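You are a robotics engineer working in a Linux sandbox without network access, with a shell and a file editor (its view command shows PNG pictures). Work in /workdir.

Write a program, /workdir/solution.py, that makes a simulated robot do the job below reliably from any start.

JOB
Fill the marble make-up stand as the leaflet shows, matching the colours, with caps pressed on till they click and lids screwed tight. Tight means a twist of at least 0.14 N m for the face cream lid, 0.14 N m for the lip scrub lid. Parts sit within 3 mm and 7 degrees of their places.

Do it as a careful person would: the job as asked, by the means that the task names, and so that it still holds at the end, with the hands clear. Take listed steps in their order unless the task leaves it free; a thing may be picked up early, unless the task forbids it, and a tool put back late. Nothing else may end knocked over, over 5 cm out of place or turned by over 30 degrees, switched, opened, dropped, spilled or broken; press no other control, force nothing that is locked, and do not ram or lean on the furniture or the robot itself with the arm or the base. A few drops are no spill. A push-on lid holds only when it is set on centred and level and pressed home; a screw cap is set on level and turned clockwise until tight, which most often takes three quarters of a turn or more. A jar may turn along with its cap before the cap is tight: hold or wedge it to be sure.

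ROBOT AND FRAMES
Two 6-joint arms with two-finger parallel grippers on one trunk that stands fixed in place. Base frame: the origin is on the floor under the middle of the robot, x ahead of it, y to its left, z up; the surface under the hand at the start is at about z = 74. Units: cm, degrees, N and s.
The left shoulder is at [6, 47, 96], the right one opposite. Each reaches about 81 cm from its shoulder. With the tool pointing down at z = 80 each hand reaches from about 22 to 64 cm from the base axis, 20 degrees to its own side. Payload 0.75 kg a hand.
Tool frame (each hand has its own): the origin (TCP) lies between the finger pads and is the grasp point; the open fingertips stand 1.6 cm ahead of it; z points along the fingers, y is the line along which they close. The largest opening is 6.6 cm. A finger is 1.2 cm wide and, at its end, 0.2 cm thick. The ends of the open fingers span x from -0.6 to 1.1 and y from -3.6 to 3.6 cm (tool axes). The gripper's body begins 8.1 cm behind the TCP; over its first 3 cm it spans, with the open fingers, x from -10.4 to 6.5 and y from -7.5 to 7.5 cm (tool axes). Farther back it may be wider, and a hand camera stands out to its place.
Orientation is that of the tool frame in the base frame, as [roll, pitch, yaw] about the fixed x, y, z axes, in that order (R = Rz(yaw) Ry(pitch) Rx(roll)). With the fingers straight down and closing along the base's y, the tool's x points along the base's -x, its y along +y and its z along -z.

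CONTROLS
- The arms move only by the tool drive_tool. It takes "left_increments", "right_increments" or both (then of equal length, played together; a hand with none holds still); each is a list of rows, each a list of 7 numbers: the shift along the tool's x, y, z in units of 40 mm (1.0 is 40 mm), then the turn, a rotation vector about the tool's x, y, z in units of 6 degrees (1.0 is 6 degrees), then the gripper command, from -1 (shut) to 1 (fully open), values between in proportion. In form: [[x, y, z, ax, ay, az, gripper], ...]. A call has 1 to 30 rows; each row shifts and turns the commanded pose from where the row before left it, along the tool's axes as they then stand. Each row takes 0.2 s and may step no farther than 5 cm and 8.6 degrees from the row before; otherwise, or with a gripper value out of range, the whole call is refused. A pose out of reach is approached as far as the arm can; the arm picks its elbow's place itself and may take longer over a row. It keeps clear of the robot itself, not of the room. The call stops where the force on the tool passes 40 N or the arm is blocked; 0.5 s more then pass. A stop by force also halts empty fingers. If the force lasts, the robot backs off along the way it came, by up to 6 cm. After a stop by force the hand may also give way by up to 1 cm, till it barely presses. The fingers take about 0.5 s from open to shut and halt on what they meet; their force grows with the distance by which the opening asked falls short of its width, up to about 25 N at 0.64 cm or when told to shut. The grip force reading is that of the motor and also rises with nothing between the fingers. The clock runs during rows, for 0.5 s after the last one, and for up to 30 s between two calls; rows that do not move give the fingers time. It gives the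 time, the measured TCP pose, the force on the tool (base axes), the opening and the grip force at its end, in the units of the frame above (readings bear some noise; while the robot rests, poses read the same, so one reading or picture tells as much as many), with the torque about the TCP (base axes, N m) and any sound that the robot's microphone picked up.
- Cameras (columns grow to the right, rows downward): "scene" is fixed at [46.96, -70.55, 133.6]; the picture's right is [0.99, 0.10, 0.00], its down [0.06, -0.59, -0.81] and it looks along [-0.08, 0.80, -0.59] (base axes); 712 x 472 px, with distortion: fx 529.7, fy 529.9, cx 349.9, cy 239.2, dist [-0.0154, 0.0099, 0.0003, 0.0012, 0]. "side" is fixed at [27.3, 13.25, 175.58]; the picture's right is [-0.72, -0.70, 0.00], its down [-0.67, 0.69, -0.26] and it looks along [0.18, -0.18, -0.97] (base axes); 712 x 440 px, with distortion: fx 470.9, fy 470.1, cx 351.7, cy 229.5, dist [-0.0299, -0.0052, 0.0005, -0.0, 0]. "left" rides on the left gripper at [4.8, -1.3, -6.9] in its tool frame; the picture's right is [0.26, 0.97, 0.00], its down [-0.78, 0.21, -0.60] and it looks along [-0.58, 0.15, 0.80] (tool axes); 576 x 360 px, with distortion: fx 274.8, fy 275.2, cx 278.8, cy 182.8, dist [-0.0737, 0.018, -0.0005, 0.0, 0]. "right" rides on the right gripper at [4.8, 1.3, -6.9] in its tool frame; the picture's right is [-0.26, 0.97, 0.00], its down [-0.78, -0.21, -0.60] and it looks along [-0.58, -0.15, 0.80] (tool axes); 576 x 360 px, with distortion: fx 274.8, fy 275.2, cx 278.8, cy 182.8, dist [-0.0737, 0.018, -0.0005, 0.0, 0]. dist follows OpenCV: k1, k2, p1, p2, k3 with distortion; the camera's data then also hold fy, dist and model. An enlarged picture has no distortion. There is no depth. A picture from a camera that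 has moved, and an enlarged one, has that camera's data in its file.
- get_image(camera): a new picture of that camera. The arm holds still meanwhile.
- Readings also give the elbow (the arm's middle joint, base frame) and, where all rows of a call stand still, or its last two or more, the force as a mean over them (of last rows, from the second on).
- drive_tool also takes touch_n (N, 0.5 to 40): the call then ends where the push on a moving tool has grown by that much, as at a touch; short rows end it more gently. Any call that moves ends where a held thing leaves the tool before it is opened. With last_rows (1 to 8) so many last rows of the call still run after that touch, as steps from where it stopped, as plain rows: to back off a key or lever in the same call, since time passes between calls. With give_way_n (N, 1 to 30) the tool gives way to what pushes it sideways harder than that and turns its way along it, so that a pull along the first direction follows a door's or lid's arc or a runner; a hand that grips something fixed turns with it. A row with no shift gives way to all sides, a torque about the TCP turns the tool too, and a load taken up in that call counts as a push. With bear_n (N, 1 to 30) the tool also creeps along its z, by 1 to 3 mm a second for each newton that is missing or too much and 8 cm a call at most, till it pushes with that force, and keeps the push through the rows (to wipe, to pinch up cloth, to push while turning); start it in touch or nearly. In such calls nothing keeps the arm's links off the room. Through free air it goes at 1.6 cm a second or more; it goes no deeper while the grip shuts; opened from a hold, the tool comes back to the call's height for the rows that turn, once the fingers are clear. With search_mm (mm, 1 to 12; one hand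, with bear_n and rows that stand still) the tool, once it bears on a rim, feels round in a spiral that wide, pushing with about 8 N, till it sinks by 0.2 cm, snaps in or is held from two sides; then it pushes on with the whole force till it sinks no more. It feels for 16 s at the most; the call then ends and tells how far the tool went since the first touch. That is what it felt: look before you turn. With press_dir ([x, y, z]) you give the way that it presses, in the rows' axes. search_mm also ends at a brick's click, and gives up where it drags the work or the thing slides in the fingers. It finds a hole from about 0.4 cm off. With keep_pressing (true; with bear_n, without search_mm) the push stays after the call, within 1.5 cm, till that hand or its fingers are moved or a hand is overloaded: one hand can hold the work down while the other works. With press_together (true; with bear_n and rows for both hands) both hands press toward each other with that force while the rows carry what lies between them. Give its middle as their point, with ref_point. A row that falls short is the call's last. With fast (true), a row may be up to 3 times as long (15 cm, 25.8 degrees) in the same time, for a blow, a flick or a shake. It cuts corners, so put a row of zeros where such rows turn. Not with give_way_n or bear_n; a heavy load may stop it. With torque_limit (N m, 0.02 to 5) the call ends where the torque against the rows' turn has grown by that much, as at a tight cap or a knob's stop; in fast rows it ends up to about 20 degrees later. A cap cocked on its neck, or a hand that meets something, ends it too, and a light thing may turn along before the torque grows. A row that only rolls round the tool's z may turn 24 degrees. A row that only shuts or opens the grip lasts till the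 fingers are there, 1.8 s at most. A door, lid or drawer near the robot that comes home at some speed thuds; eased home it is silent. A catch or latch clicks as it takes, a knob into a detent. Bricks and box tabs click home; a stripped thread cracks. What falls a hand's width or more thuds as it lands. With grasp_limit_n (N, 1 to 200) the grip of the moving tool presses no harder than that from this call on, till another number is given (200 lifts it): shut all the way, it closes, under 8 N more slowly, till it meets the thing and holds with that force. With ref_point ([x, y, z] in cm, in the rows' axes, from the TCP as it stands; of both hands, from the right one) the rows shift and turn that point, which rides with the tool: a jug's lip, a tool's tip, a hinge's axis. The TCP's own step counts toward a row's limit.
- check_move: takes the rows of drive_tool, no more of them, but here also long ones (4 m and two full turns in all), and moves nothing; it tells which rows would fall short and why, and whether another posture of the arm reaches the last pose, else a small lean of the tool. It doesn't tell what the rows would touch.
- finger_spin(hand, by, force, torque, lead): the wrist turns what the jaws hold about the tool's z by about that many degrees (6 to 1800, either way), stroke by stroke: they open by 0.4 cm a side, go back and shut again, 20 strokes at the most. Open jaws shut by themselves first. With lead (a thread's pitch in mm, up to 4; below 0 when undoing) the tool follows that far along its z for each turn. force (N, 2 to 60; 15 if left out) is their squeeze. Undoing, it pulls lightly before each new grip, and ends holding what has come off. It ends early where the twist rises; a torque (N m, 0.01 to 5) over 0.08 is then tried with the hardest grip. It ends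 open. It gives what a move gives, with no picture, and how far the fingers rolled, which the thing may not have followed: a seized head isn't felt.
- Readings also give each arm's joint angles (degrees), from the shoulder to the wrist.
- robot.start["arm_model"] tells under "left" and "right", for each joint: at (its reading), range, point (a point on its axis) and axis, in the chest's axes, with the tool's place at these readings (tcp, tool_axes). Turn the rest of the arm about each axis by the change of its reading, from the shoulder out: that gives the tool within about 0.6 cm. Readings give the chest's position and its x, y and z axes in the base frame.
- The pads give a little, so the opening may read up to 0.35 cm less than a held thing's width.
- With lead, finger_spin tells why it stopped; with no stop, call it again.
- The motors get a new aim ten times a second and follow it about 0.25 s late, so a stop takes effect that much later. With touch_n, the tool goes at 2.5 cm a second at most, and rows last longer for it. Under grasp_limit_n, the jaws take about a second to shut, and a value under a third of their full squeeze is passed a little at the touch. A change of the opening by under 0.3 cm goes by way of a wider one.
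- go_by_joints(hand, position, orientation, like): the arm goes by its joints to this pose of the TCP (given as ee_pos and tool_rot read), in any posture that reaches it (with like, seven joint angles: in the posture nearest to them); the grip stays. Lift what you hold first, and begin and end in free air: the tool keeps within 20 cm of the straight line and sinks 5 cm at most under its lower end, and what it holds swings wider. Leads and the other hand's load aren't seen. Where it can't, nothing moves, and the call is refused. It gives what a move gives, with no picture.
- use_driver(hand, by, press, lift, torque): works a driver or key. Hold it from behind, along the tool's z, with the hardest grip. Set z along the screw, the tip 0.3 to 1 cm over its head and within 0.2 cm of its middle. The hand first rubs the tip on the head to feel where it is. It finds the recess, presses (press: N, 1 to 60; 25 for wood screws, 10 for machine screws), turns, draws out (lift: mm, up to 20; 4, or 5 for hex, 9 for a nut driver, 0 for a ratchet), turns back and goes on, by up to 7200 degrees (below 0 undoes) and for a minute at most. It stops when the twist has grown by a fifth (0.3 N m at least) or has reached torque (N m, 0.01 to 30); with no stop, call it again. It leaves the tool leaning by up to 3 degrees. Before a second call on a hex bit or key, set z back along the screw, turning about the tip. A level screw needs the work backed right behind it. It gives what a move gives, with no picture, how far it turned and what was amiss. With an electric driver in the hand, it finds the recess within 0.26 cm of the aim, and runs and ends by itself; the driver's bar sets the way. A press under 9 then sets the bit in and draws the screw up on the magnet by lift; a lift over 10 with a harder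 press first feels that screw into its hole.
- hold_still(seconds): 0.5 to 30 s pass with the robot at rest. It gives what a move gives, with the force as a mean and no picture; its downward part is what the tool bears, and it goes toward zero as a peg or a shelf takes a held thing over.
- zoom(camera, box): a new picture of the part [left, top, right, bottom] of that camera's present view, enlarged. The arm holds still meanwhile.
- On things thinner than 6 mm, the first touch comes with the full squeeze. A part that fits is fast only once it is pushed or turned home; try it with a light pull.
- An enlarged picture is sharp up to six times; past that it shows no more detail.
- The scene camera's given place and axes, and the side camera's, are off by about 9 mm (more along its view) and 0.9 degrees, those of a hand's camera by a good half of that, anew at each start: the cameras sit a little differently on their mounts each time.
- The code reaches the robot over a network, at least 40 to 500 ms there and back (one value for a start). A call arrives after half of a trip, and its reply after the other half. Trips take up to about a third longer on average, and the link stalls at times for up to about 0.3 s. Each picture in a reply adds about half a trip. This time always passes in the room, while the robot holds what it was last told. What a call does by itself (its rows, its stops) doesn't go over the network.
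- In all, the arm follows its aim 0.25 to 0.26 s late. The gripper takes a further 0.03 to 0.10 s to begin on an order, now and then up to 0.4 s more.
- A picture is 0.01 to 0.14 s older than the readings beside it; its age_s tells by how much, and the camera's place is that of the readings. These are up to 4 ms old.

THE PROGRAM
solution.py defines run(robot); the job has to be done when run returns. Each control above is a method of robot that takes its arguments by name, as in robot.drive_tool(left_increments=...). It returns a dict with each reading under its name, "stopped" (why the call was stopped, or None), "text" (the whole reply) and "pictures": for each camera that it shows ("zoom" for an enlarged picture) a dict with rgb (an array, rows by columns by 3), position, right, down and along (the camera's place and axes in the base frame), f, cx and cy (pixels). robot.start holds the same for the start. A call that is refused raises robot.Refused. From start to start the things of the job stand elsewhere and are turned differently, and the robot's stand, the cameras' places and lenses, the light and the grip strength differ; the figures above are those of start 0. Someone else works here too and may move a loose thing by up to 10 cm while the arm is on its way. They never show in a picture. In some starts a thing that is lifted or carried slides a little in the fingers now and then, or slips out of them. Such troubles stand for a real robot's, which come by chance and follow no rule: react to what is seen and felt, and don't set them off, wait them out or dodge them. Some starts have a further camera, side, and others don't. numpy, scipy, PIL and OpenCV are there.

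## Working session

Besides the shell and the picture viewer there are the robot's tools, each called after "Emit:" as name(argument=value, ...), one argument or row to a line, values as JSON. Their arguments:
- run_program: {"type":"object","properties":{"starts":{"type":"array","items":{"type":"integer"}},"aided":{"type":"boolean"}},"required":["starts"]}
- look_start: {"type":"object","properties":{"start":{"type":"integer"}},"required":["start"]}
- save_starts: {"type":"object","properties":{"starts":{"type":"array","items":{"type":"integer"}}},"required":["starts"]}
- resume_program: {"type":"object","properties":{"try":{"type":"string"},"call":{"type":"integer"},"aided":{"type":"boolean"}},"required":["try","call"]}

Start 0 reads:
time_s: 0.0
left_ee_pos: [34.68, 6.88, 102.31]
left_tool_rot: [178.9, -0.8, 179.8]
left_contact_force: [-0.2, -0.6, 0.3]
left_torque: [0.01, 0.0, 0.03]
left_opening: 6.59
left_grip_force: 0.1
left_joint angles: [54.4, 29.5, 0.0, 54.6, 0.1, 97.3, 54.2]
left_elbow: [17.72, 30.67, 119.25]
right_ee_pos: [36.6, -20.05, 98.84]
right_tool_rot: [-179.2, -0.9, -179.8]
right_contact_force: [-0.1, -0.9, -0.7]
right_torque: [0.0, -0.01, 0.02]
right_opening: 6.6
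right_grip_force: 0.0
right_joint angles: [41.4, 11.3, 0.0, 89.2, 0.0, 80.8, 41.1]
right_elbow: [14.51, -39.3, 124.58]
chest position: [0.0, 0.0, 96.0]
chest axes: [[1.0, 0.0, 0.0], [0.0, 1.0, 0.0], [0.0, 0.0, 1.0]]
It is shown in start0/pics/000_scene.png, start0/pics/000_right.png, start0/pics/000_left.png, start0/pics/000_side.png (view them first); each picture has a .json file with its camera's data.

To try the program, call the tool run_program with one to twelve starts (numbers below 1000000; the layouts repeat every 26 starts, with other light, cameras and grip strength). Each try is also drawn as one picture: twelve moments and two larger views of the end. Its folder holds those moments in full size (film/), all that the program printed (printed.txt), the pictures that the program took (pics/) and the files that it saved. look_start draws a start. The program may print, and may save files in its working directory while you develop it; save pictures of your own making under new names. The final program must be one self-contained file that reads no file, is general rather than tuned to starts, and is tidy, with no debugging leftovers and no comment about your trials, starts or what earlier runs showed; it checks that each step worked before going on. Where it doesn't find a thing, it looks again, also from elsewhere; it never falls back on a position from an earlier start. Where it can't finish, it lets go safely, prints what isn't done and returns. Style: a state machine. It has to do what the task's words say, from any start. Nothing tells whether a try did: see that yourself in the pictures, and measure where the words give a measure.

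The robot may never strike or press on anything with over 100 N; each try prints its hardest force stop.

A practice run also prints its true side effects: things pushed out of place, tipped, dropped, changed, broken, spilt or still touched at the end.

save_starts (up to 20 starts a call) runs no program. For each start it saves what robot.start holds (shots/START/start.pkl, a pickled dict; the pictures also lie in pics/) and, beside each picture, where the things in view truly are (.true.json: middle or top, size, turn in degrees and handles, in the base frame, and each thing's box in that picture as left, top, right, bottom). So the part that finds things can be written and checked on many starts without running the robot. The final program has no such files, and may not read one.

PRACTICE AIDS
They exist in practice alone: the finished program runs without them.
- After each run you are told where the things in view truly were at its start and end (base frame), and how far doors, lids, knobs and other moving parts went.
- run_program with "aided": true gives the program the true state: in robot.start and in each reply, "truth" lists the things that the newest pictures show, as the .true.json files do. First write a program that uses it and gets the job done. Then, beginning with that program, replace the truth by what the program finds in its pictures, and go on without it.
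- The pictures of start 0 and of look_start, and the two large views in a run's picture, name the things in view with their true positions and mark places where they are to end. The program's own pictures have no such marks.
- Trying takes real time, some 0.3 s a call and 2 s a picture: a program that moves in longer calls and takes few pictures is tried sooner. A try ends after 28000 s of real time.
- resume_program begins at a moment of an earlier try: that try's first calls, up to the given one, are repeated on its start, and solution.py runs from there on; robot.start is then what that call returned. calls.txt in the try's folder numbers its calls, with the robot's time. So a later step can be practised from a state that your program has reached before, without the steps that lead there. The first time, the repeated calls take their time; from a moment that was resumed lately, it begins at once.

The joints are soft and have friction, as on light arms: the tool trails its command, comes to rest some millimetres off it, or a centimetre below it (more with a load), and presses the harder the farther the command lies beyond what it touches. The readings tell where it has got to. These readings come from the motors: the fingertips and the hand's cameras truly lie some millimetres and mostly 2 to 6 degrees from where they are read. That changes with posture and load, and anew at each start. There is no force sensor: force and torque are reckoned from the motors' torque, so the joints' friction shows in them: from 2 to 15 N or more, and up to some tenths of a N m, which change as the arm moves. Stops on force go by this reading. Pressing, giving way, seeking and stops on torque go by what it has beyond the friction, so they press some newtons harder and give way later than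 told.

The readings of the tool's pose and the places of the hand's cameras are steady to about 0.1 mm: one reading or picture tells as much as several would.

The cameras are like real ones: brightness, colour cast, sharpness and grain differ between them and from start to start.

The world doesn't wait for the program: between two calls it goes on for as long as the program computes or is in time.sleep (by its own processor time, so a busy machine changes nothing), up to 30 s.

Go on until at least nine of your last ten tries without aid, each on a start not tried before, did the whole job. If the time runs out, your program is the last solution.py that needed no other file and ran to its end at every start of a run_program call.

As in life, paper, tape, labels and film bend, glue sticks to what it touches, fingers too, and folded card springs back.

```bash
cd /workdir; ls -laR . | head -60; for f in start0/pics/*.json; do echo $f; cat $f; echo; done; nproc; free -g; python3 -c "import sys,cv2,scipy,numpy;print(sys.version,cv2.__version__,scipy.__version__,numpy.__version__)"
```

```text
.:
total 16
drwxr-xr-x  4 agent agent 4096 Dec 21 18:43 .
drwxr-xr-x 22 root  root  4096 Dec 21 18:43 ..
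drwxr-xr-x  2 agent agent 4096 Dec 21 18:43 pics
drwxr-xr-x  3 agent agent 4096 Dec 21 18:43 start0

./pics:
total 8
drwxr-xr-x 2 agent agent 4096 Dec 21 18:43 .
drwxr-xr-x 4 agent agent 4096 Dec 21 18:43 ..

./start0:
total 12
drwxr-xr-x 3 agent agent 4096 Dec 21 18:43 .
drwxr-xr-x 4 agent agent 4096 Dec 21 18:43 ..
drwxr-xr-x 2 agent agent 4096 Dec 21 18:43 pics

./start0/pics:
total 1312
drwxr-xr-x 2 agent agent   4096 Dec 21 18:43 .
drwxr-xr-x 3 agent agent   4096 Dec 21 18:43 ..
-rw-r--r-- 1 agent agent    269 Jan  1  1970 000_left.json
-rw-r--r-- 1 agent agent 252735 Jan  1  1970 000_left.png
-rw-r--r-- 1 agent agent    273 Jan  1  1970 000_right.json
-rw-r--r-- 1 agent agent 236789 Jan  1  1970 000_right.png
-rw-r--r-- 1 agent agent    272 Jan  1  1970 000_scene.json
-rw-r--r-- 1 agent agent 419067 Jan  1  1970 000_scene.png
-rw-r--r-- 1 agent agent    272 Jan  1  1970 000_side.json
-rw-r--r-- 1 agent agent 402156 Jan  1  1970 000_side.png
start0/pics/000_left.json
{"position": [29.97, 5.48, 109.33], "right": [-0.2517, 0.9676, 0.0219], "down": [0.7851, 0.1909, 0.5893], "along": [0.566, 0.1655, -0.8077], "f": 274.8, "cx": 278.8, "cy": 182.8, "fy": 275.2, "dist": [-0.0737, 0.018, -0.0005, 0.0, 0], "model": "radial", "age_s": 0.079}
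start0/pics/000_right.json
{"position": [31.93, -18.69, 105.87], "right": [0.2528, 0.9674, -0.0179], "down": [0.7861, -0.1946, 0.5867], "along": [0.564, -0.1624, -0.8096], "f": 274.8, "cx": 278.8, "cy": 182.8, "fy": 275.2, "dist": [-0.0737, 0.018, -0.0005, 0.0, 0], "model": "radial", "age_s": 0.086}
start0/pics/000_scene.json
{"position": [46.96, -70.55, 133.6], "right": [0.9946, 0.104, 0.0], "down": [0.0616, -0.5894, -0.8055], "along": [-0.0838, 0.8011, -0.5926], "f": 529.7, "cx": 349.9, "cy": 239.2, "fy": 529.9, "dist": [-0.0154, 0.0099, 0.0003, 0.0012, 0], "model": "radial", "age_s": 0.084}
start0/pics/000_side.json
{"position": [27.3, 13.25, 175.58], "right": [-0.7187, -0.6953, 0.0], "down": [-0.672, 0.6946, -0.2569], "along": [0.1786, -0.1846, -0.9664], "f": 470.9, "cx": 351.7, "cy": 229.5, "fy": 470.1, "dist": [-0.0299, -0.0052, 0.0005, -0.0, 0], "model": "radial", "age_s": 0.081}
2
               total        used        free      shared  buff/cache   available
Mem:               3           0           3           0           0           3
Swap:              0           0           0
3.13.15 (main, Aug  5 2026, 12:25:43) [GCC 15.3.0] 4.12.0 1.16.1 2.3.5
```

View /workdir/start0/pics/000_scene.png

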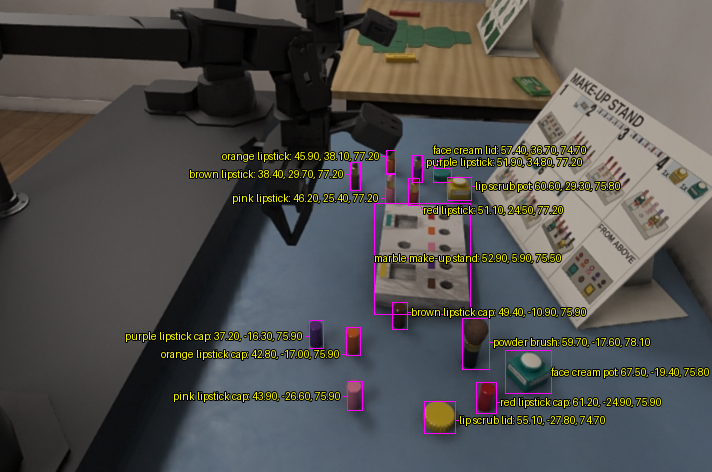

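View /workdir/start0/pics/000_right.png

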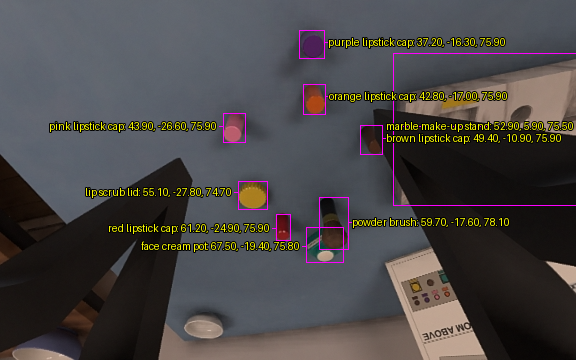

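View /workdir/start0/pics/000_left.png

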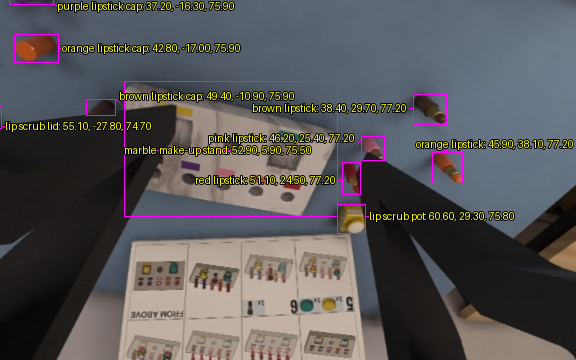

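View /workdir/start0/pics/000_side.png

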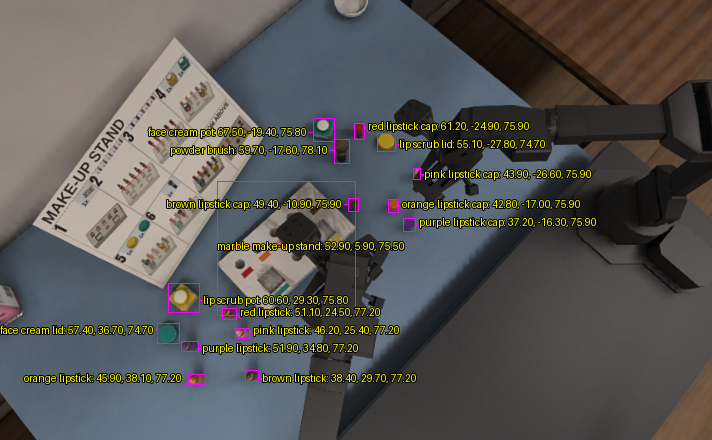

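Emit:
save_starts(
  starts=[0,1,2,3,4,5,6,7,8,9,10,11,12],
)

```text
shots/0: start.pkl, pics/000_scene.true.json, pics/000_right.true.json, pics/000_left.true.json, pics/000_side.true.json
shots/1: start.pkl, pics/000_scene.true.json, pics/000_right.true.json, pics/000_left.true.json, pics/000_side.true.json
shots/2: start.pkl, pics/000_scene.true.json, pics/000_right.true.json, pics/000_left.true.json, pics/000_side.true.json
shots/3: start.pkl, pics/000_scene.true.json, pics/000_right.true.json, pics/000_left.true.json, pics/000_side.true.json
shots/4: start.pkl, pics/000_scene.true.json, pics/000_right.true.json, pics/000_left.true.json, pics/000_side.true.json
shots/5: start.pkl, pics/000_scene.true.json, pics/000_right.true.json, pics/000_left.true.json, pics/000_side.true.json
shots/6: start.pkl, pics/000_scene.true.json, pics/000_right.true.json, pics/000_left.true.json, pics/000_side.true.json
shots/7: start.pkl, pics/000_scene.true.json, pics/000_right.true.json, pics/000_left.true.json, pics/000_side.true.json
shots/8: start.pkl, pics/000_scene.true.json, pics/000_right.true.json, pics/000_left.true.json, pics/000_side.true.json
shots/9: start.pkl, pics/000_scene.true.json, pics/000_right.true.json, pics/000_left.true.json, pics/000_side.true.json
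shots/10: start.pkl, pics/000_scene.true.json, pics/000_right.true.json, pics/000_left.true.json, pics/000_side.true.json
shots/11: start.pkl, pics/000_scene.true.json, pics/000_right.true.json, pics/000_left.true.json, pics/000_side.true.json
shots/12: start.pkl, pics/000_scene.true.json, pics/000_right.true.json, pics/000_left.true.json, pics/000_side.true.json
```

Emit:
look_start(
  start=1,
)

```text
time_s: 0.0
left_ee_pos: [34.44, 7.72, 100.17]
left_tool_rot: [178.9, -0.8, 179.7]
left_contact_force: [0.5, 0.3, -0.2]
left_torque: [-0.04, 0.0, 0.0]
left_opening: 6.62
left_grip_force: 0.0
left_joint angles: [54.1, 27.1, 0.0, 62.7, 0.0, 91.6, 53.8]
left_elbow: [16.96, 31.49, 120.09]
right_ee_pos: [31.15, -16.81, 106.03]
right_tool_rot: [-179.1, -0.7, -179.8]
right_contact_force: [0.4, 0.4, -0.3]
right_torque: [0.01, 0.02, 0.03]
right_opening: 6.59
right_grip_force: 0.0
right_joint angles: [50.3, 7.3, 0.0, 80.8, 0.0, 93.1, 50.0]
right_elbow: [12.1, -39.48, 124.95]
chest position: [0.02, -0.01, 95.99]
chest axes: [[1.0, 0.0, 0.0], [0.0, 1.0, 0.0], [0.0, 0.0, 1.0]]
pictures: runs/002_start1/pics/000_scene.png, runs/002_start1/pics/000_right.png, runs/002_start1/pics/000_left.png, runs/002_start1/pics/000_side.png
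```

```bash
cd /workdir; ls -R shots/0 runs; for f in shots/0/pics/*.true.json; do echo $f; cat $f; echo; done; python3 -c "
import pickle
s=pickle.load(open('shots/0/start.pkl','rb'))
for k,v in s.items():
    if k=='pictures':
        for c,p in v.items(): print(c,{a:(b if a!='rgb' else b.shape) for a,b in p.items()})
    else: print(k,repr(v))
"
```

```text
runs:
002_start1

runs/002_start1:
pics

runs/002_start1/pics:
000_left.json
000_left.png
000_right.json
000_right.png
000_scene.json
000_scene.png
000_side.json
000_side.png

shots/0:
pics
start.pkl

shots/0/pics:
000_left.json
000_left.png
000_left.true.json
000_right.json
000_right.png
000_right.true.json
000_scene.json
000_scene.png
000_scene.true.json
000_side.json
000_side.png
000_side.true.json
shots/0/pics/000_left.true.json
{"time_s": 0.0, "things": [{"name": "marble make-up stand", "centre": [52.9, 5.9, 75.5], "size": [27.0, 15.0, 3.0], "yaw": -91.0, "tilt": 0, "foot_top_z": [74.0, 77.0], "box": [124, 81, 337, 216]}, {"name": "red lipstick", "centre": [51.1, 24.5, 77.2], "size": [2.0, 2.0, 6.3], "yaw": -82.0, "tilt": 0, "foot_top_z": [74.0, 80.3], "box": [342, 162, 360, 194]}, {"name": "orange lipstick", "centre": [45.9, 38.1, 77.2], "size": [2.0, 2.0, 6.3], "yaw": -74.0, "tilt": 0, "foot_top_z": [74.0, 80.3], "box": [432, 152, 462, 183]}, {"name": "pink lipstick", "centre": [46.2, 25.4, 77.2], "size": [2.0, 2.0, 6.3], "yaw": -76.0, "tilt": 0, "foot_top_z": [74.0, 80.3], "box": [361, 136, 384, 160]}, {"name": "purple lipstick", "centre": [51.9, 34.8, 77.2], "size": [2.0, 2.0, 6.3], "yaw": -117.0, "tilt": 0, "foot_top_z": [74.0, 80.3]}, {"name": "brown lipstick", "centre": [38.4, 29.7, 77.2], "size": [2.0, 2.0, 6.3], "yaw": -88.0, "tilt": 0, "foot_top_z": [74.0, 80.3], "box": [413, 94, 446, 124]}, {"name":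 "face cream pot", "centre": [67.5, -19.4, 75.8], "size": [4.2, 4.2, 3.7], "yaw": -56.0, "tilt": 0, "foot_top_z": [74.0, 77.7]}, {"name": "lip scrub pot", "centre": [60.6, 29.3, 75.8], "size": [4.2, 4.2, 3.7], "yaw": -83.0, "tilt": 0, "foot_top_z": [74.0, 77.7], "box": [337, 204, 365, 233]}, {"name": "powder brush", "centre": [59.7, -17.6, 78.1], "size": [3.3, 3.3, 8.1], "yaw": -110.0, "tilt": 0, "foot_top_z": [74.0, 82.1]}, {"name": "red lipstick cap", "centre": [61.2, -24.9, 75.9], "size": [2.0, 2.0, 3.8], "yaw": -61.0, "tilt": 0, "foot_top_z": [74.0, 77.8]}, {"name": "orange lipstick cap", "centre": [42.8, -17.0, 75.9], "size": [2.0, 2.0, 3.8], "yaw": -65.0, "tilt": 0, "foot_top_z": [74.0, 77.8], "box": [14, 34, 58, 62]}, {"name": "pink lipstick cap", "centre": [43.9, -26.6, 75.9], "size": [2.0, 2.0, 3.8], "yaw": -105.0, "tilt": 0, "foot_top_z": [74.0, 77.8]}, {"name": "purple lipstick cap", "centre": [37.2, -16.3, 75.9], "size": [2.0, 2.0, 3.8], "yaw": -104.0, "tilt": 0, "foot_top_z": [74.0, 77.8], "box": [9, -7, 53, 4]}, {"name": "brown lipstick cap", "centre": [49.4, -10.9, 75.9], "size": [2.0, 2.0, 3.8], "yaw": -71.0, "tilt": 0, "foot_top_z": [74.0, 77.8], "box": [86, 99, 115, 115]}, {"name": "face cream lid", "centre": [57.4, 36.7, 74.7], "size": [3.9, 3.9, 1.5], "yaw": -109.0, "tilt": 0, "foot_top_z": [74.0, 75.5]}, {"name": "lip scrub lid", "centre": [55.1, -27.8, 74.7], "size": [3.9, 3.9, 1.5], "yaw": -83.0, "tilt": 0, "foot_top_z": [74.0, 75.5], "box": [-24, 106, 1, 128]}]}
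shots/0/pics/000_right.true.json
{"time_s": 0.0, "things": [{"name": "marble make-up stand", "centre": [52.9, 5.9, 75.5], "size": [27.0, 15.0, 3.0], "yaw": -91.0, "tilt": 0, "foot_top_z": [74.0, 77.0], "box": [393, 53, 582, 205]}, {"name": "red lipstick", "centre": [51.1, 24.5, 77.2], "size": [2.0, 2.0, 6.3], "yaw": -82.0, "tilt": 0, "foot_top_z": [74.0, 80.3]}, {"name": "orange lipstick", "centre": [45.9, 38.1, 77.2], "size": [2.0, 2.0, 6.3], "yaw": -74.0, "tilt": 0, "foot_top_z": [74.0, 80.3]}, {"name": "pink lipstick", "centre": [46.2, 25.4, 77.2], "size": [2.0, 2.0, 6.3], "yaw": -76.0, "tilt": 0, "foot_top_z": [74.0, 80.3]}, {"name": "purple lipstick", "centre": [51.9, 34.8, 77.2], "size": [2.0, 2.0, 6.3], "yaw": -117.0, "tilt": 0, "foot_top_z": [74.0, 80.3]}, {"name": "brown lipstick", "centre": [38.4, 29.7, 77.2], "size": [2.0, 2.0, 6.3], "yaw": -88.0, "tilt": 0, "foot_top_z": [74.0, 80.3]}, {"name": "face cream pot", "centre": [67.5, -19.4, 75.8], "size": [4.2, 4.2, 3.7], "yaw": -56.0, "tilt": 0, "foot_top_z": [74.0, 77.7], "box": [306, 227, 343, 262]}, {"name": "lip scrub pot", "centre": [60.6, 29.3, 75.8], "size": [4.2, 4.2, 3.7], "yaw": -83.0, "tilt": 0, "foot_top_z": [74.0, 77.7]}, {"name": "powder brush", "centre": [59.7, -17.6, 78.1], "size": [3.3, 3.3, 8.1], "yaw": -110.0, "tilt": 0, "foot_top_z": [74.0, 82.1], "box": [319, 197, 348, 249]}, {"name": "red lipstick cap", "centre": [61.2, -24.9, 75.9], "size": [2.0, 2.0, 3.8], "yaw": -61.0, "tilt": 0, "foot_top_z": [74.0, 77.8], "box": [276, 214, 290, 240]}, {"name": "orange lipstick cap", "centre": [42.8, -17.0, 75.9], "size": [2.0, 2.0, 3.8], "yaw": -65.0, "tilt": 0, "foot_top_z": [74.0, 77.8], "box": [303, 84, 325, 114]}, {"name": "pink lipstick cap", "centre": [43.9, -26.6, 75.9], "size": [2.0, 2.0, 3.8],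 "yaw": -105.0, "tilt": 0, "foot_top_z": [74.0, 77.8], "box": [223, 113, 245, 142]}, {"name": "purple lipstick cap", "centre": [37.2, -16.3, 75.9], "size": [2.0, 2.0, 3.8], "yaw": -104.0, "tilt": 0, "foot_top_z": [74.0, 77.8], "box": [299, 30, 324, 58]}, {"name": "brown lipstick cap", "centre": [49.4, -10.9, 75.9], "size": [2.0, 2.0, 3.8], "yaw": -71.0, "tilt": 0, "foot_top_z": [74.0, 77.8], "box": [360, 125, 382, 154]}, {"name": "face cream lid", "centre": [57.4, 36.7, 74.7], "size": [3.9, 3.9, 1.5], "yaw": -109.0, "tilt": 0, "foot_top_z": [74.0, 75.5]}, {"name": "lip scrub lid", "centre": [55.1, -27.8, 74.7], "size": [3.9, 3.9, 1.5], "yaw": -83.0, "tilt": 0, "foot_top_z": [74.0, 75.5], "box": [238, 181, 267, 209]}]}
shots/0/pics/000_scene.true.json
{"time_s": 0.0, "things": [{"name": "marble make-up stand", "centre": [52.9, 5.9, 75.5], "size": [27.0, 15.0, 3.0], "yaw": -91.0, "tilt": 0, "foot_top_z": [74.0, 77.0], "box": [374, 203, 470, 314]}, {"name": "red lipstick", "centre": [51.1, 24.5, 77.2], "size": [2.0, 2.0, 6.3], "yaw": -82.0, "tilt": 0, "foot_top_z": [74.0, 80.3], "box": [408, 178, 419, 205]}, {"name": "orange lipstick", "centre": [45.9, 38.1, 77.2], "size": [2.0, 2.0, 6.3], "yaw": -74.0, "tilt": 0, "foot_top_z": [74.0, 80.3], "box": [386, 150, 395, 173]}, {"name": "pink lipstick", "centre": [46.2, 25.4, 77.2], "size": [2.0, 2.0, 6.3], "yaw": -76.0, "tilt": 0, "foot_top_z": [74.0, 80.3], "box": [385, 174, 395, 203]}, {"name": "purple lipstick", "centre": [51.9, 34.8, 77.2], "size": [2.0, 2.0, 6.3], "yaw": -117.0, "tilt": 0, "foot_top_z": [74.0, 80.3], "box": [412, 155, 422, 182]}, {"name": "brown lipstick", "centre": [38.4, 29.7, 77.2], "size": [2.0, 2.0, 6.3], "yaw": -88.0, "tilt": 0, "foot_top_z": [74.0, 80.3], "box": [350, 162, 360, 190]}, {"name": "face cream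 pot", "centre": [67.5, -19.4, 75.8], "size": [4.2, 4.2, 3.7], "yaw": -56.0, "tilt": 0, "foot_top_z": [74.0, 77.7], "box": [505, 350, 551, 393]}, {"name": "lip scrub pot", "centre": [60.6, 29.3, 75.8], "size": [4.2, 4.2, 3.7], "yaw": -83.0, "tilt": 0, "foot_top_z": [74.0, 77.7], "box": [447, 177, 471, 200]}, {"name": "powder brush", "centre": [59.7, -17.6, 78.1], "size": [3.3, 3.3, 8.1], "yaw": -110.0, "tilt": 0, "foot_top_z": [74.0, 82.1], "box": [462, 318, 489, 369]}, {"name": "red lipstick cap", "centre": [61.2, -24.9, 75.9], "size": [2.0, 2.0, 3.8], "yaw": -61.0, "tilt": 0, "foot_top_z": [74.0, 77.8], "box": [476, 382, 496, 413]}, {"name": "orange lipstick cap", "centre": [42.8, -17.0, 75.9], "size": [2.0, 2.0, 3.8], "yaw": -65.0, "tilt": 0, "foot_top_z": [74.0, 77.8], "box": [346, 327, 360, 355]}, {"name": "pink lipstick cap", "centre": [43.9, -26.6, 75.9], "size": [2.0, 2.0, 3.8], "yaw": -105.0, "tilt": 0, "foot_top_z": [74.0, 77.8], "box": [347, 381, 362, 410]}, {"name": "purple lipstick cap", "centre": [37.2, -16.3, 75.9], "size": [2.0, 2.0, 3.8], "yaw": -104.0, "tilt": 0, "foot_top_z": [74.0, 77.8], "box": [309, 320, 323, 348]}, {"name": "brown lipstick cap", "centre": [49.4, -10.9, 75.9], "size": [2.0, 2.0, 3.8], "yaw": -71.0, "tilt": 0, "foot_top_z": [74.0, 77.8], "box": [392, 302, 407, 329]}, {"name": "face cream lid", "centre": [57.4, 36.7, 74.7], "size": [3.9, 3.9, 1.5], "yaw": -109.0, "tilt": 0, "foot_top_z": [74.0, 75.5], "box": [433, 168, 451, 182]}, {"name": "lip scrub lid", "centre": [55.1, -27.8, 74.7], "size": [3.9, 3.9, 1.5], "yaw": -83.0, "tilt": 0, "foot_top_z": [74.0, 75.5], "box": [424, 401, 455, 433]}]}
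shots/0/pics/000_side.true.json
{"time_s": 0.0, "things": [{"name": "marble make-up stand", "centre": [52.9, 5.9, 75.5], "size": [27.0, 15.0, 3.0], "yaw": -91.0, "tilt": 0, "foot_top_z": [74.0, 77.0], "box": [217, 181, 355, 315]}, {"name": "red lipstick", "centre": [51.1, 24.5, 77.2], "size": [2.0, 2.0, 6.3], "yaw": -82.0, "tilt": 0, "foot_top_z": [74.0, 80.3], "box": [222, 308, 236, 319]}, {"name": "orange lipstick", "centre": [45.9, 38.1, 77.2], "size": [2.0, 2.0, 6.3], "yaw": -74.0, "tilt": 0, "foot_top_z": [74.0, 80.3], "box": [188, 374, 205, 384]}, {"name": "pink lipstick", "centre": [46.2, 25.4, 77.2], "size": [2.0, 2.0, 6.3], "yaw": -76.0, "tilt": 0, "foot_top_z": [74.0, 80.3], "box": [235, 328, 249, 338]}, {"name": "purple lipstick", "centre": [51.9, 34.8, 77.2], "size": [2.0, 2.0, 6.3], "yaw": -117.0, "tilt": 0, "foot_top_z": [74.0, 80.3], "box": [181, 341, 198, 351]}, {"name": "brown lipstick", "centre": [38.4, 29.7, 77.2], "size": [2.0, 2.0, 6.3], "yaw": -88.0, "tilt": 0, "foot_top_z": [74.0, 80.3], "box": [245, 370, 258, 381]}, {"name": "face cream pot", "centre": [67.5, -19.4, 75.8], "size": [4.2, 4.2, 3.7], "yaw": -56.0, "tilt": 0, "foot_top_z": [74.0, 77.7], "box": [313, 118, 334, 141]}, {"name": "lip scrub pot", "centre": [60.6, 29.3, 75.8], "size": [4.2, 4.2, 3.7], "yaw": -83.0, "tilt": 0, "foot_top_z": [74.0, 77.7], "box": [168, 283, 199, 312]}, {"name": "powder brush", "centre": [59.7, -17.6, 78.1], "size": [3.3, 3.3, 8.1], "yaw": -110.0, "tilt": 0, "foot_top_z": [74.0, 82.1], "box": [334, 139, 349, 163]}, {"name": "red lipstick cap", "centre": [61.2, -24.9, 75.9], "size": [2.0, 2.0, 3.8], "yaw": -61.0, "tilt": 0, "foot_top_z": [74.0, 77.8], "box": [354, 123, 364, 139]}, {"name": "orange lipstick cap", "centre": [42.8, -17.0, 75.9], "size": [2.0, 2.0,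 3.8], "yaw": -65.0, "tilt": 0, "foot_top_z": [74.0, 77.8], "box": [388, 199, 398, 212]}, {"name": "pink lipstick cap", "centre": [43.9, -26.6, 75.9], "size": [2.0, 2.0, 3.8], "yaw": -105.0, "tilt": 0, "foot_top_z": [74.0, 77.8], "box": [413, 168, 420, 179]}, {"name": "purple lipstick cap", "centre": [37.2, -16.3, 75.9], "size": [2.0, 2.0, 3.8], "yaw": -104.0, "tilt": 0, "foot_top_z": [74.0, 77.8], "box": [403, 218, 415, 231]}, {"name": "brown lipstick cap", "centre": [49.4, -10.9, 75.9], "size": [2.0, 2.0, 3.8], "yaw": -71.0, "tilt": 0, "foot_top_z": [74.0, 77.8], "box": [348, 198, 358, 211]}, {"name": "face cream lid", "centre": [57.4, 36.7, 74.7], "size": [3.9, 3.9, 1.5], "yaw": -109.0, "tilt": 0, "foot_top_z": [74.0, 75.5], "box": [157, 323, 179, 343]}, {"name": "lip scrub lid", "centre": [55.1, -27.8, 74.7], "size": [3.9, 3.9, 1.5], "yaw": -83.0, "tilt": 0, "foot_top_z": [74.0, 75.5], "box": [377, 133, 395, 151]}]}
stopped None
text 'time_s: 0.0\nleft_ee_pos: [34.68, 6.88, 102.31]\nleft_tool_rot: [178.9, -0.8, 179.8]\nleft_contact_force: [-0.2, -0.6, 0.3]\nleft_torque: [0.01, 0.0, 0.03]\nleft_opening: 6.59\nleft_grip_force: 0.1\nleft_joint angles: [54.4, 29.5, 0.0, 54.6, 0.1, 97.3, 54.2]\nleft_elbow: [17.72, 30.67, 119.25]\nright_ee_pos: [36.6, -20.05, 98.84]\nright_tool_rot: [-179.2, -0.9, -179.8]\nright_contact_force: [-0.1, -0.9, -0.7]\nright_torque: [0.0, -0.01, 0.02]\nright_opening: 6.6\nright_grip_force: 0.0\nright_joint angles: [41.4, 11.3, 0.0, 89.2, 0.0, 80.8, 41.1]\nright_elbow: [14.51, -39.3, 124.58]\nchest position: [0.0, 0.0, 96.0]\nchest axes: [[1.0, 0.0, 0.0], [0.0, 1.0, 0.0], [0.0, 0.0, 1.0]]'
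time_s 0.0
left_ee_pos [34.68, 6.88, 102.31]
left_tool_rot [178.9, -0.8, 179.8]
left_contact_force [-0.2, -0.6, 0.3]
left_torque [0.01, 0.0, 0.03]
left_opening 6.59
left_grip_force 0.1
left_joint angles [54.4, 29.5, 0.0, 54.6, 0.1, 97.3, 54.2]
left_elbow [17.72, 30.67, 119.25]
right_ee_pos [36.6, -20.05, 98.84]
right_tool_rot [-179.2, -0.9, -179.8]
right_contact_force [-0.1, -0.9, -0.7]
right_torque [0.0, -0.01, 0.02]
right_opening 6.6
right_grip_force 0.0
right_joint angles [41.4, 11.3, 0.0, 89.2, 0.0, 80.8, 41.1]
right_elbow [14.51, -39.3, 124.58]
chest position [0.0, 0.0, 96.0]
chest axes [[1.0, 0.0, 0.0], [0.0, 1.0, 0.0], [0.0, 0.0, 1.0]]
scene {'position': array([ 46.96, -70.55, 133.6 ]), 'right': array([0.9946, 0.104 , 0.    ]), 'down': array([ 0.0616, -0.5894, -0.8055]), 'along': array([-0.0838,  0.8011, -0.5926]), 'f': 529.7, 'cx': 349.9, 'cy': 239.2, 'fy': 529.9, 'dist': array([-0.0154,  0.0099,  0.0003,  0.0012,  0.    ]), 'model': 'radial', 'age_s': 0.084, 'rgb': (472, 712, 3)}
right {'position': array([ 31.93, -18.69, 105.87]), 'right': array([ 0.2528,  0.9674, -0.0179]), 'down': array([ 0.7861, -0.1946,  0.5867]), 'along': array([ 0.564 , -0.1624, -0.8096]), 'f': 274.8, 'cx': 278.8, 'cy': 182.8, 'fy': 275.2, 'dist': array([-0.0737,  0.018 , -0.0005,  0.    ,  0.    ]), 'model': 'radial', 'age_s': 0.086, 'rgb': (360, 576, 3)}
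left {'position': array([ 29.97,   5.48, 109.33]), 'right': array([-0.2517,  0.9676,  0.0219]), 'down': array([0.7851, 0.1909, 0.5893]), 'along': array([ 0.566 ,  0.1655, -0.8077]), 'f': 274.8, 'cx': 278.8, 'cy': 182.8, 'fy': 275.2, 'dist': array([-0.0737,  0.018 , -0.0005,  0.    ,  0.    ]), 'model': 'radial', 'age_s': 0.079, 'rgb': (360, 576, 3)}
side {'position': array([ 27.3 ,  13.25, 175.58]), 'right': array([-0.7187, -0.6953,  0.    ]), 'down': array([-0.672 ,  0.6946, -0.2569]), 'along': array([ 0.1786, -0.1846, -0.9664]), 'f': 470.9, 'cx': 351.7, 'cy': 229.5, 'fy': 470.1, 'dist': array([-0.0299, -0.0052,  0.0005, -0.    ,  0.    ]), 'model': 'radial', 'age_s': 0.081, 'rgb': (440, 712, 3)}
arm_model {'left': {'at': [54.45, 29.45, 0.0, 54.63, 0.05, 97.28, 54.18], 'range': [[-175.0, 175.0], [-104.0, 70.0], [0.0, 0.0], [2.0, 178.0], [-175.0, 175.0], [-105.0, 126.0], [-175.0, 175.0]], 'point': [[6.0, 47.0, -4.81], [6.0, 47.0, 0.0], [6.0, 47.0, 0.0], [17.59, 30.78, 23.19], [29.16, 14.59, 25.26], [34.94, 6.5, 26.29], [34.79, 6.7, 15.82]], 'axis': [[0.0, 0.0, -1.0], [0.8136, 0.5815, 0.0], [0.0, 0.0, 0.0], [0.8136, 0.5815, 0.0], [-0.5784, 0.8092, -0.1031], [0.8136, 0.5814, -0.0009], [0.0146, -0.0188, 0.9997]], 'slides': [False, False, False, False, False, False, False], 'tcp': [34.66, 6.88, 6.32], 'tool_axes': [[-0.9999, 0.0038, 0.0138], [0.0041, 0.9998, 0.0187], [-0.0138, 0.0188, -0.9997]]}, 'right': {'at': [41.37, 11.27, 0.0, 89.2, 0.02, 80.8, 41.11], 'range': [[-175.0, 175.0], [-104.0, 70.0], [0.0, 0.0], [2.0, 178.0], [-175.0, 175.0], [-105.0, 126.0], [-175.0, 175.0]], 'point': [[6.0, -47.0, -4.8], [6.0, -47.0, 0.0], [6.0, -47.0, 0.0], [14.78, -39.27, 28.26], [29.54, -26.27, 24.63], [36.92, -19.77, 22.81], [36.75, -19.92, 12.34]], 'axis': [[0.0, 0.0, 1.0], [-0.6609, 0.7505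, 0.0], [0.0, 0.0, 0.0], [-0.6609, 0.7505, 0.0], [0.738, 0.6499, -0.1816], [-0.6608, 0.7505, 0.0003], [-0.0167, -0.0143, -0.9998]], 'slides': [False, False, False, False, False, False, False], 'tcp': [36.6, -20.06, 2.84], 'tool_axes': [[-0.9999, -0.0036, 0.016], [-0.0038, 0.9999, -0.0143], [-0.0159, -0.0143, -0.9998]]}}
```

View /workdir/runs/002_start1/pics/000_scene.png

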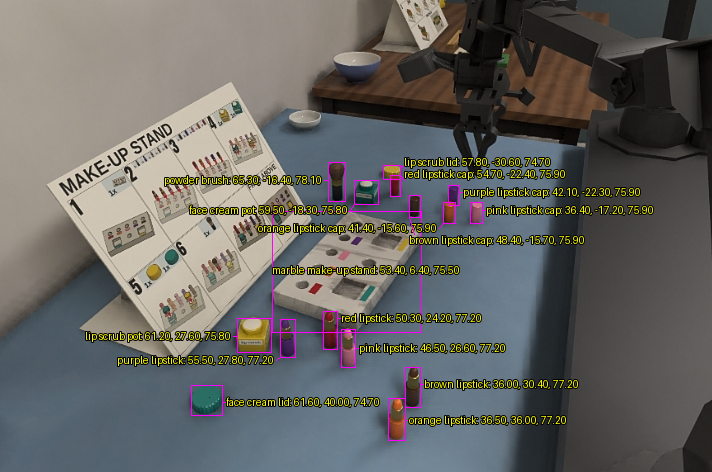

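```bash
cd /workdir; cat > tab.py <<'E'
import json,pickle,sys,glob
for s in sorted(int(x.split('/')[1]) for x in glob.glob('shots/*')):
    st=pickle.load(open(f'shots/{s}/start.pkl','rb'))
    T={}
    for f in glob.glob(f'shots/{s}/pics/*.true.json'):
        for t in json.load(open(f))['things']: T[t['name']]=t
    print('==',s,list(st['pictures']),'scene',st['pictures']['scene']['position'],st['pictures']['scene']['rgb'].shape,st['pictures']['scene']['f'],'L',st['left_ee_pos'],'R',st['right_ee_pos'],st['chest position'], st['pictures']['left']['f'],st['pictures']['left']['rgb'].shape)
    print('  ','; '.join(f"{n.replace('lipstick','ls').replace('marble make-up ','')} {t['centre'][0]},{t['centre'][1]}"+(f" y{t['yaw']} z{t['foot_top_z']} {t['size']}" if 'stand' in n else f" y{t['yaw']}" if 'pot' in n else '') for n,t in T.items()))
E
python3 tab.py
python3 - <<'E'
from PIL import Image
W=Image.new('RGB',(712*3,472*4))
for i in range(12):
    im=Image.open(f'/workdir/shots/{i+1}/pics/000_scene.png'); W.paste(im,((i%3)*712,(i//3)*472))
W.save('/workdir/pics/scenes.png')
E
```

```text
== 0 ['scene', 'right', 'left', 'side'] scene [ 46.96 -70.55 133.6 ] (472, 712, 3) 529.7 L [34.68, 6.88, 102.31] R [36.6, -20.05, 98.84] [0.0, 0.0, 96.0] 274.8 (360, 576, 3)
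   stand 52.9,5.9 y-91.0 z[74.0, 77.0] [27.0, 15.0, 3.0]; red ls 51.1,24.5; orange ls 45.9,38.1; pink ls 46.2,25.4; purple ls 51.9,34.8; brown ls 38.4,29.7; face cream pot 67.5,-19.4 y-56.0; lip scrub pot 60.6,29.3 y-83.0; powder brush 59.7,-17.6; red ls cap 61.2,-24.9; orange ls cap 42.8,-17.0; pink ls cap 43.9,-26.6; purple ls cap 37.2,-16.3; brown ls cap 49.4,-10.9; face cream lid 57.4,36.7; lip scrub lid 55.1,-27.8
== 1 ['scene', 'right', 'left', 'side'] scene [ 24.55  79.95 134.98] (472, 712, 3) 575.5 L [34.44, 7.72, 100.17] R [31.15, -16.81, 106.03] [0.02, -0.01, 95.99] 274.8 (360, 576, 3)
   stand 53.4,6.4 y-96.0 z[74.0, 77.0] [27.0, 15.0, 3.0]; red ls 50.3,24.2; orange ls 36.5,36.0; pink ls 46.5,26.6; purple ls 55.5,27.8; brown ls 36.0,30.4; face cream pot 59.5,-18.3 y-85.0; lip scrub pot 61.2,27.6 y-71.0; powder brush 65.3,-16.4; red ls cap 54.7,-22.4; orange ls cap 41.4,-15.6; pink ls cap 36.4,-17.2; purple ls cap 42.1,-22.3; brown ls cap 48.4,-15.7; face cream lid 61.6,40.0; lip scrub lid 57.8,-30.6
== 2 ['scene', 'right', 'left', 'side'] scene [  1.7  71.6 135. ] (472, 712, 3) 601.4 L [33.95, 9.88, 100.84] R [39.23, -30.94, 103.74] [-0.0, 0.03, 96.02] 274.8 (360, 576, 3)
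   stand 52.3,2.9 y-107.0 z[74.0, 77.0] [27.0, 15.0, 3.0]; red ls 54.6,26.3; orange ls 41.8,38.8; pink ls 36.0,15.8; purple ls 41.6,23.8; brown ls 47.2,24.7; face cream pot 60.7,-19.3 y-85.0; lip scrub pot 61.0,27.5 y-125.0; powder brush 67.3,-4.3; red ls cap 51.5,-20.5; orange ls cap 36.6,-13.3; pink ls cap 52.1,-26.6; purple ls cap 46.1,-20.3; brown ls cap 50.2,-15.7; face cream lid 52.3,35.0; lip scrub lid 66.9,-26.0
== 3 ['scene', 'right', 'left', 'side'] scene [ 28.62 -57.3  159.45] (472, 712, 3) 583.0 L [34.07, 9.35, 97.74] R [42.36, -28.41, 98.87] [0.02, 0.01, 96.02] 274.8 (360, 576, 3)
   stand 56.6,6.3 y-88.0 z[74.0, 77.0] [27.0, 15.0, 3.0]; red ls 40.7,21.6; orange ls 40.6,32.0; pink ls 35.8,12.8; purple ls 52.6,33.0; brown ls 60.4,23.3; face cream pot 59.6,-16.0 y-112.0; lip scrub pot 62.7,29.6 y-83.0; powder brush 68.1,-12.8; red ls cap 51.7,-24.4; orange ls cap 45.4,-9.0; pink ls cap 50.8,-32.5; purple ls cap 37.5,-22.4; brown ls cap 42.8,-14.8; face cream lid 70.8,33.0; lip scrub lid 61.5,-29.8
== 4 ['scene', 'right', 'left', 'side'] scene [ 56.2   77.6  138.05] (472, 712, 3) 514.0 L [39.57, 13.14, 95.65] R [41.49, -32.39, 98.46] [0.02, -0.0, 96.0] 274.8 (360, 576, 3)
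   stand 52.2,2.9 y-106.0 z[74.0, 77.0] [27.0, 15.0, 3.0]; red ls 42.1,26.6; orange ls 52.5,26.5; pink ls 34.5,20.3; purple ls 51.3,21.5; brown ls 48.3,34.8; face cream pot 62.5,-18.8 y-69.0; lip scrub pot 60.7,27.4 y-83.0; powder brush 71.7,-13.9; red ls cap 42.6,-22.3; orange ls cap 36.3,-11.5; pink ls cap 42.3,-31.0; purple ls cap 48.8,-16.2; brown ls cap 54.2,-15.1; face cream lid 57.6,36.4; lip scrub lid 66.2,-26.4
== 5 ['scene', 'right', 'left', 'side'] scene [ 29.82 -51.68 155.94] (472, 712, 3) 572.6 L [33.94, 9.78, 103.18] R [30.43, -18.02, 107.58] [-0.0, 0.01, 95.99] 274.8 (360, 576, 3)
   stand 54.1,6.5 y-113.0 z[74.0, 77.0] [27.0, 15.0, 3.0]; red ls 51.2,25.2; orange ls 58.4,30.0; pink ls 44.1,25.3; purple ls 53.4,31.5; brown ls 38.4,30.0; face cream pot 61.9,-17.0 y-112.0; lip scrub pot 64.3,28.4 y-118.0; powder brush 70.3,-16.7; red ls cap 64.1,-24.6; orange ls cap 42.8,-15.1; pink ls cap 47.4,-16.1; purple ls cap 44.0,-20.1; brown ls cap 54.2,-14.7; face cream lid 61.7,35.2; lip scrub lid 55.7,-30.2
== 6 ['scene', 'right', 'left', 'side'] scene [ 34.53 -48.04 164.1 ] (472, 712, 3) 551.6 L [27.88, 7.58, 104.52] R [31.38, -16.16, 102.96] [0.02, -0.01, 96.0] 274.8 (360, 576, 3)
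   stand 54.3,4.8 y-89.0 z[74.0, 77.0] [27.0, 15.0, 3.0]; red ls 42.1,13.3; orange ls 60.9,42.6; pink ls 40.3,27.0; purple ls 49.0,27.7; brown ls 44.1,31.6; face cream pot 62.2,-16.1 y-101.0; lip scrub pot 67.5,17.0 y-104.0; powder brush 66.2,-5.9; red ls cap 42.4,-20.0; orange ls cap 47.6,-17.4; pink ls cap 55.9,-29.6; purple ls cap 39.1,-9.7; brown ls cap 55.8,-12.6; face cream lid 58.5,33.3; lip scrub lid 61.5,-30.1
== 7 ['scene', 'right', 'left', 'side'] scene [ 19.72  66.69 150.38] (472, 712, 3) 528.4 L [33.31, 11.94, 103.74] R [32.62, -13.63, 103.25] [0.01, 0.01, 96.0] 274.8 (360, 576, 3)
   stand 57.2,7.9 y-84.0 z[74.0, 77.0] [27.0, 15.0, 3.0]; red ls 51.9,25.7; orange ls 39.9,36.9; pink ls 56.6,27.1; purple ls 43.6,25.2; brown ls 44.5,20.7; face cream pot 59.5,-14.2 y-44.0; lip scrub pot 63.6,27.6 y-125.0; powder brush 68.1,-16.2; red ls cap 53.4,-23.0; orange ls cap 37.2,-12.8; pink ls cap 51.2,-28.8; purple ls cap 34.2,-8.8; brown ls cap 42.6,-14.4; face cream lid 53.6,37.8; lip scrub lid 57.7,-30.0
== 8 ['scene', 'right', 'left', 'side'] scene [  2.52 -64.62 178.19] (472, 712, 3) 628.5 L [28.24, 6.38, 108.29] R [29.12, -75.06, 106.91] [-0.0, 0.0, 96.01] 274.8 (360, 576, 3)
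   stand 56.1,5.9 y-101.0 z[74.0, 77.0] [27.0, 15.0, 3.0]; red ls 39.8,21.2; orange ls 48.1,35.4; pink ls 39.7,16.7; purple ls 43.2,26.1; brown ls 54.8,35.6; face cream pot 59.4,-19.0 y-73.0; lip scrub pot 61.1,29.1 y-118.0; powder brush 67.6,-17.3; red ls cap 43.1,-8.6; orange ls cap 43.5,-14.1; pink ls cap 42.4,-26.3; purple ls cap 52.6,-22.0; brown ls cap 59.5,-12.7; face cream lid 67.5,34.1; lip scrub lid 62.9,-28.6
== 9 ['scene', 'right', 'left', 'side'] scene [  7.21 -55.9  192.46] (472, 712, 3) 628.5 L [27.57, 8.87, 108.05] R [35.34, -22.3, 104.44] [-0.01, -0.0, 95.98] 274.8 (360, 576, 3)
   stand 51.7,6.6 y-111.0 z[74.0, 77.0] [27.0, 15.0, 3.0]; red ls 51.7,25.2; orange ls 46.2,36.0; pink ls 38.9,25.4; purple ls 45.0,27.1; brown ls 42.3,31.9; face cream pot 59.7,-14.4 y-85.0; lip scrub pot 60.9,28.7 y-99.0; powder brush 67.3,-17.4; red ls cap 53.4,-22.0; orange ls cap 34.1,-10.1; pink ls cap 49.6,-29.4; purple ls cap 44.8,-21.4; brown ls cap 53.6,-12.1; face cream lid 60.1,37.9; lip scrub lid 65.0,-25.4
== 10 ['scene', 'right', 'left', 'side'] scene [ 11.51 100.49 148.98] (472, 712, 3) 628.5 L [34.42, 7.71, 99.61] R [30.92, -17.21, 105.4] [0.01, 0.01, 96.0] 274.8 (360, 576, 3)
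   stand 57.9,6.1 y-99.0 z[74.0, 77.0] [27.0, 15.0, 3.0]; red ls 45.3,16.2; orange ls 41.0,26.5; pink ls 38.7,15.8; purple ls 46.4,27.7; brown ls 38.1,31.2; face cream pot 61.9,-16.0 y-107.0; lip scrub pot 67.1,30.0 y-86.0; powder brush 70.2,-12.3; red ls cap 60.7,-22.4; orange ls cap 40.2,-12.1; pink ls cap 41.2,-16.9; purple ls cap 51.5,-19.0; brown ls cap 40.2,-3.4; face cream lid 56.4,28.7; lip scrub lid 60.7,-28.1
== 11 ['scene', 'right', 'left', 'side'] scene [ 18.42  74.95 136.51] (472, 712, 3) 608.9 L [34.54, 7.25, 101.63] R [45.51, -33.11, 98.08] [0.02, -0.0, 96.01] 274.8 (360, 576, 3)
   stand 55.9,5.1 y-97.0 z[74.0, 77.0] [27.0, 15.0, 3.0]; red ls 51.8,22.8; orange ls 52.2,36.5; pink ls 38.5,18.9; purple ls 46.9,23.0; brown ls 37.7,28.8; face cream pot 66.7,-19.3 y-74.0; lip scrub pot 65.1,27.2 y-122.0; powder brush 60.7,-15.0; red ls cap 58.7,-22.3; orange ls cap 41.2,-11.8; pink ls cap 47.3,-15.3; purple ls cap 36.5,-18.3; brown ls cap 40.7,-4.3; face cream lid 54.2,30.2; lip scrub lid 63.8,-29.8
== 12 ['scene', 'right', 'left', 'side'] scene [ 30.88 -63.18 137.56] (472, 712, 3) 527.2 L [32.93, 12.7, 100.82] R [30.26, -18.32, 106.8] [0.0, -0.01, 95.97] 274.8 (360, 576, 3)
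   stand 55.6,5.2 y-97.0 z[74.0, 77.0] [27.0, 15.0, 3.0]; red ls 51.2,23.8; orange ls 60.6,40.5; pink ls 55.8,24.0; purple ls 42.8,30.0; brown ls 41.1,22.6; face cream pot 60.6,-19.4 y-86.0; lip scrub pot 63.2,27.3 y-118.0; powder brush 71.6,-14.5; red ls cap 52.5,-23.4; orange ls cap 41.4,-11.6; pink ls cap 48.3,-29.3; purple ls cap 48.1,-15.5; brown ls cap 53.1,-13.3; face cream lid 53.2,30.9; lip scrub lid 57.4,-26.8
```

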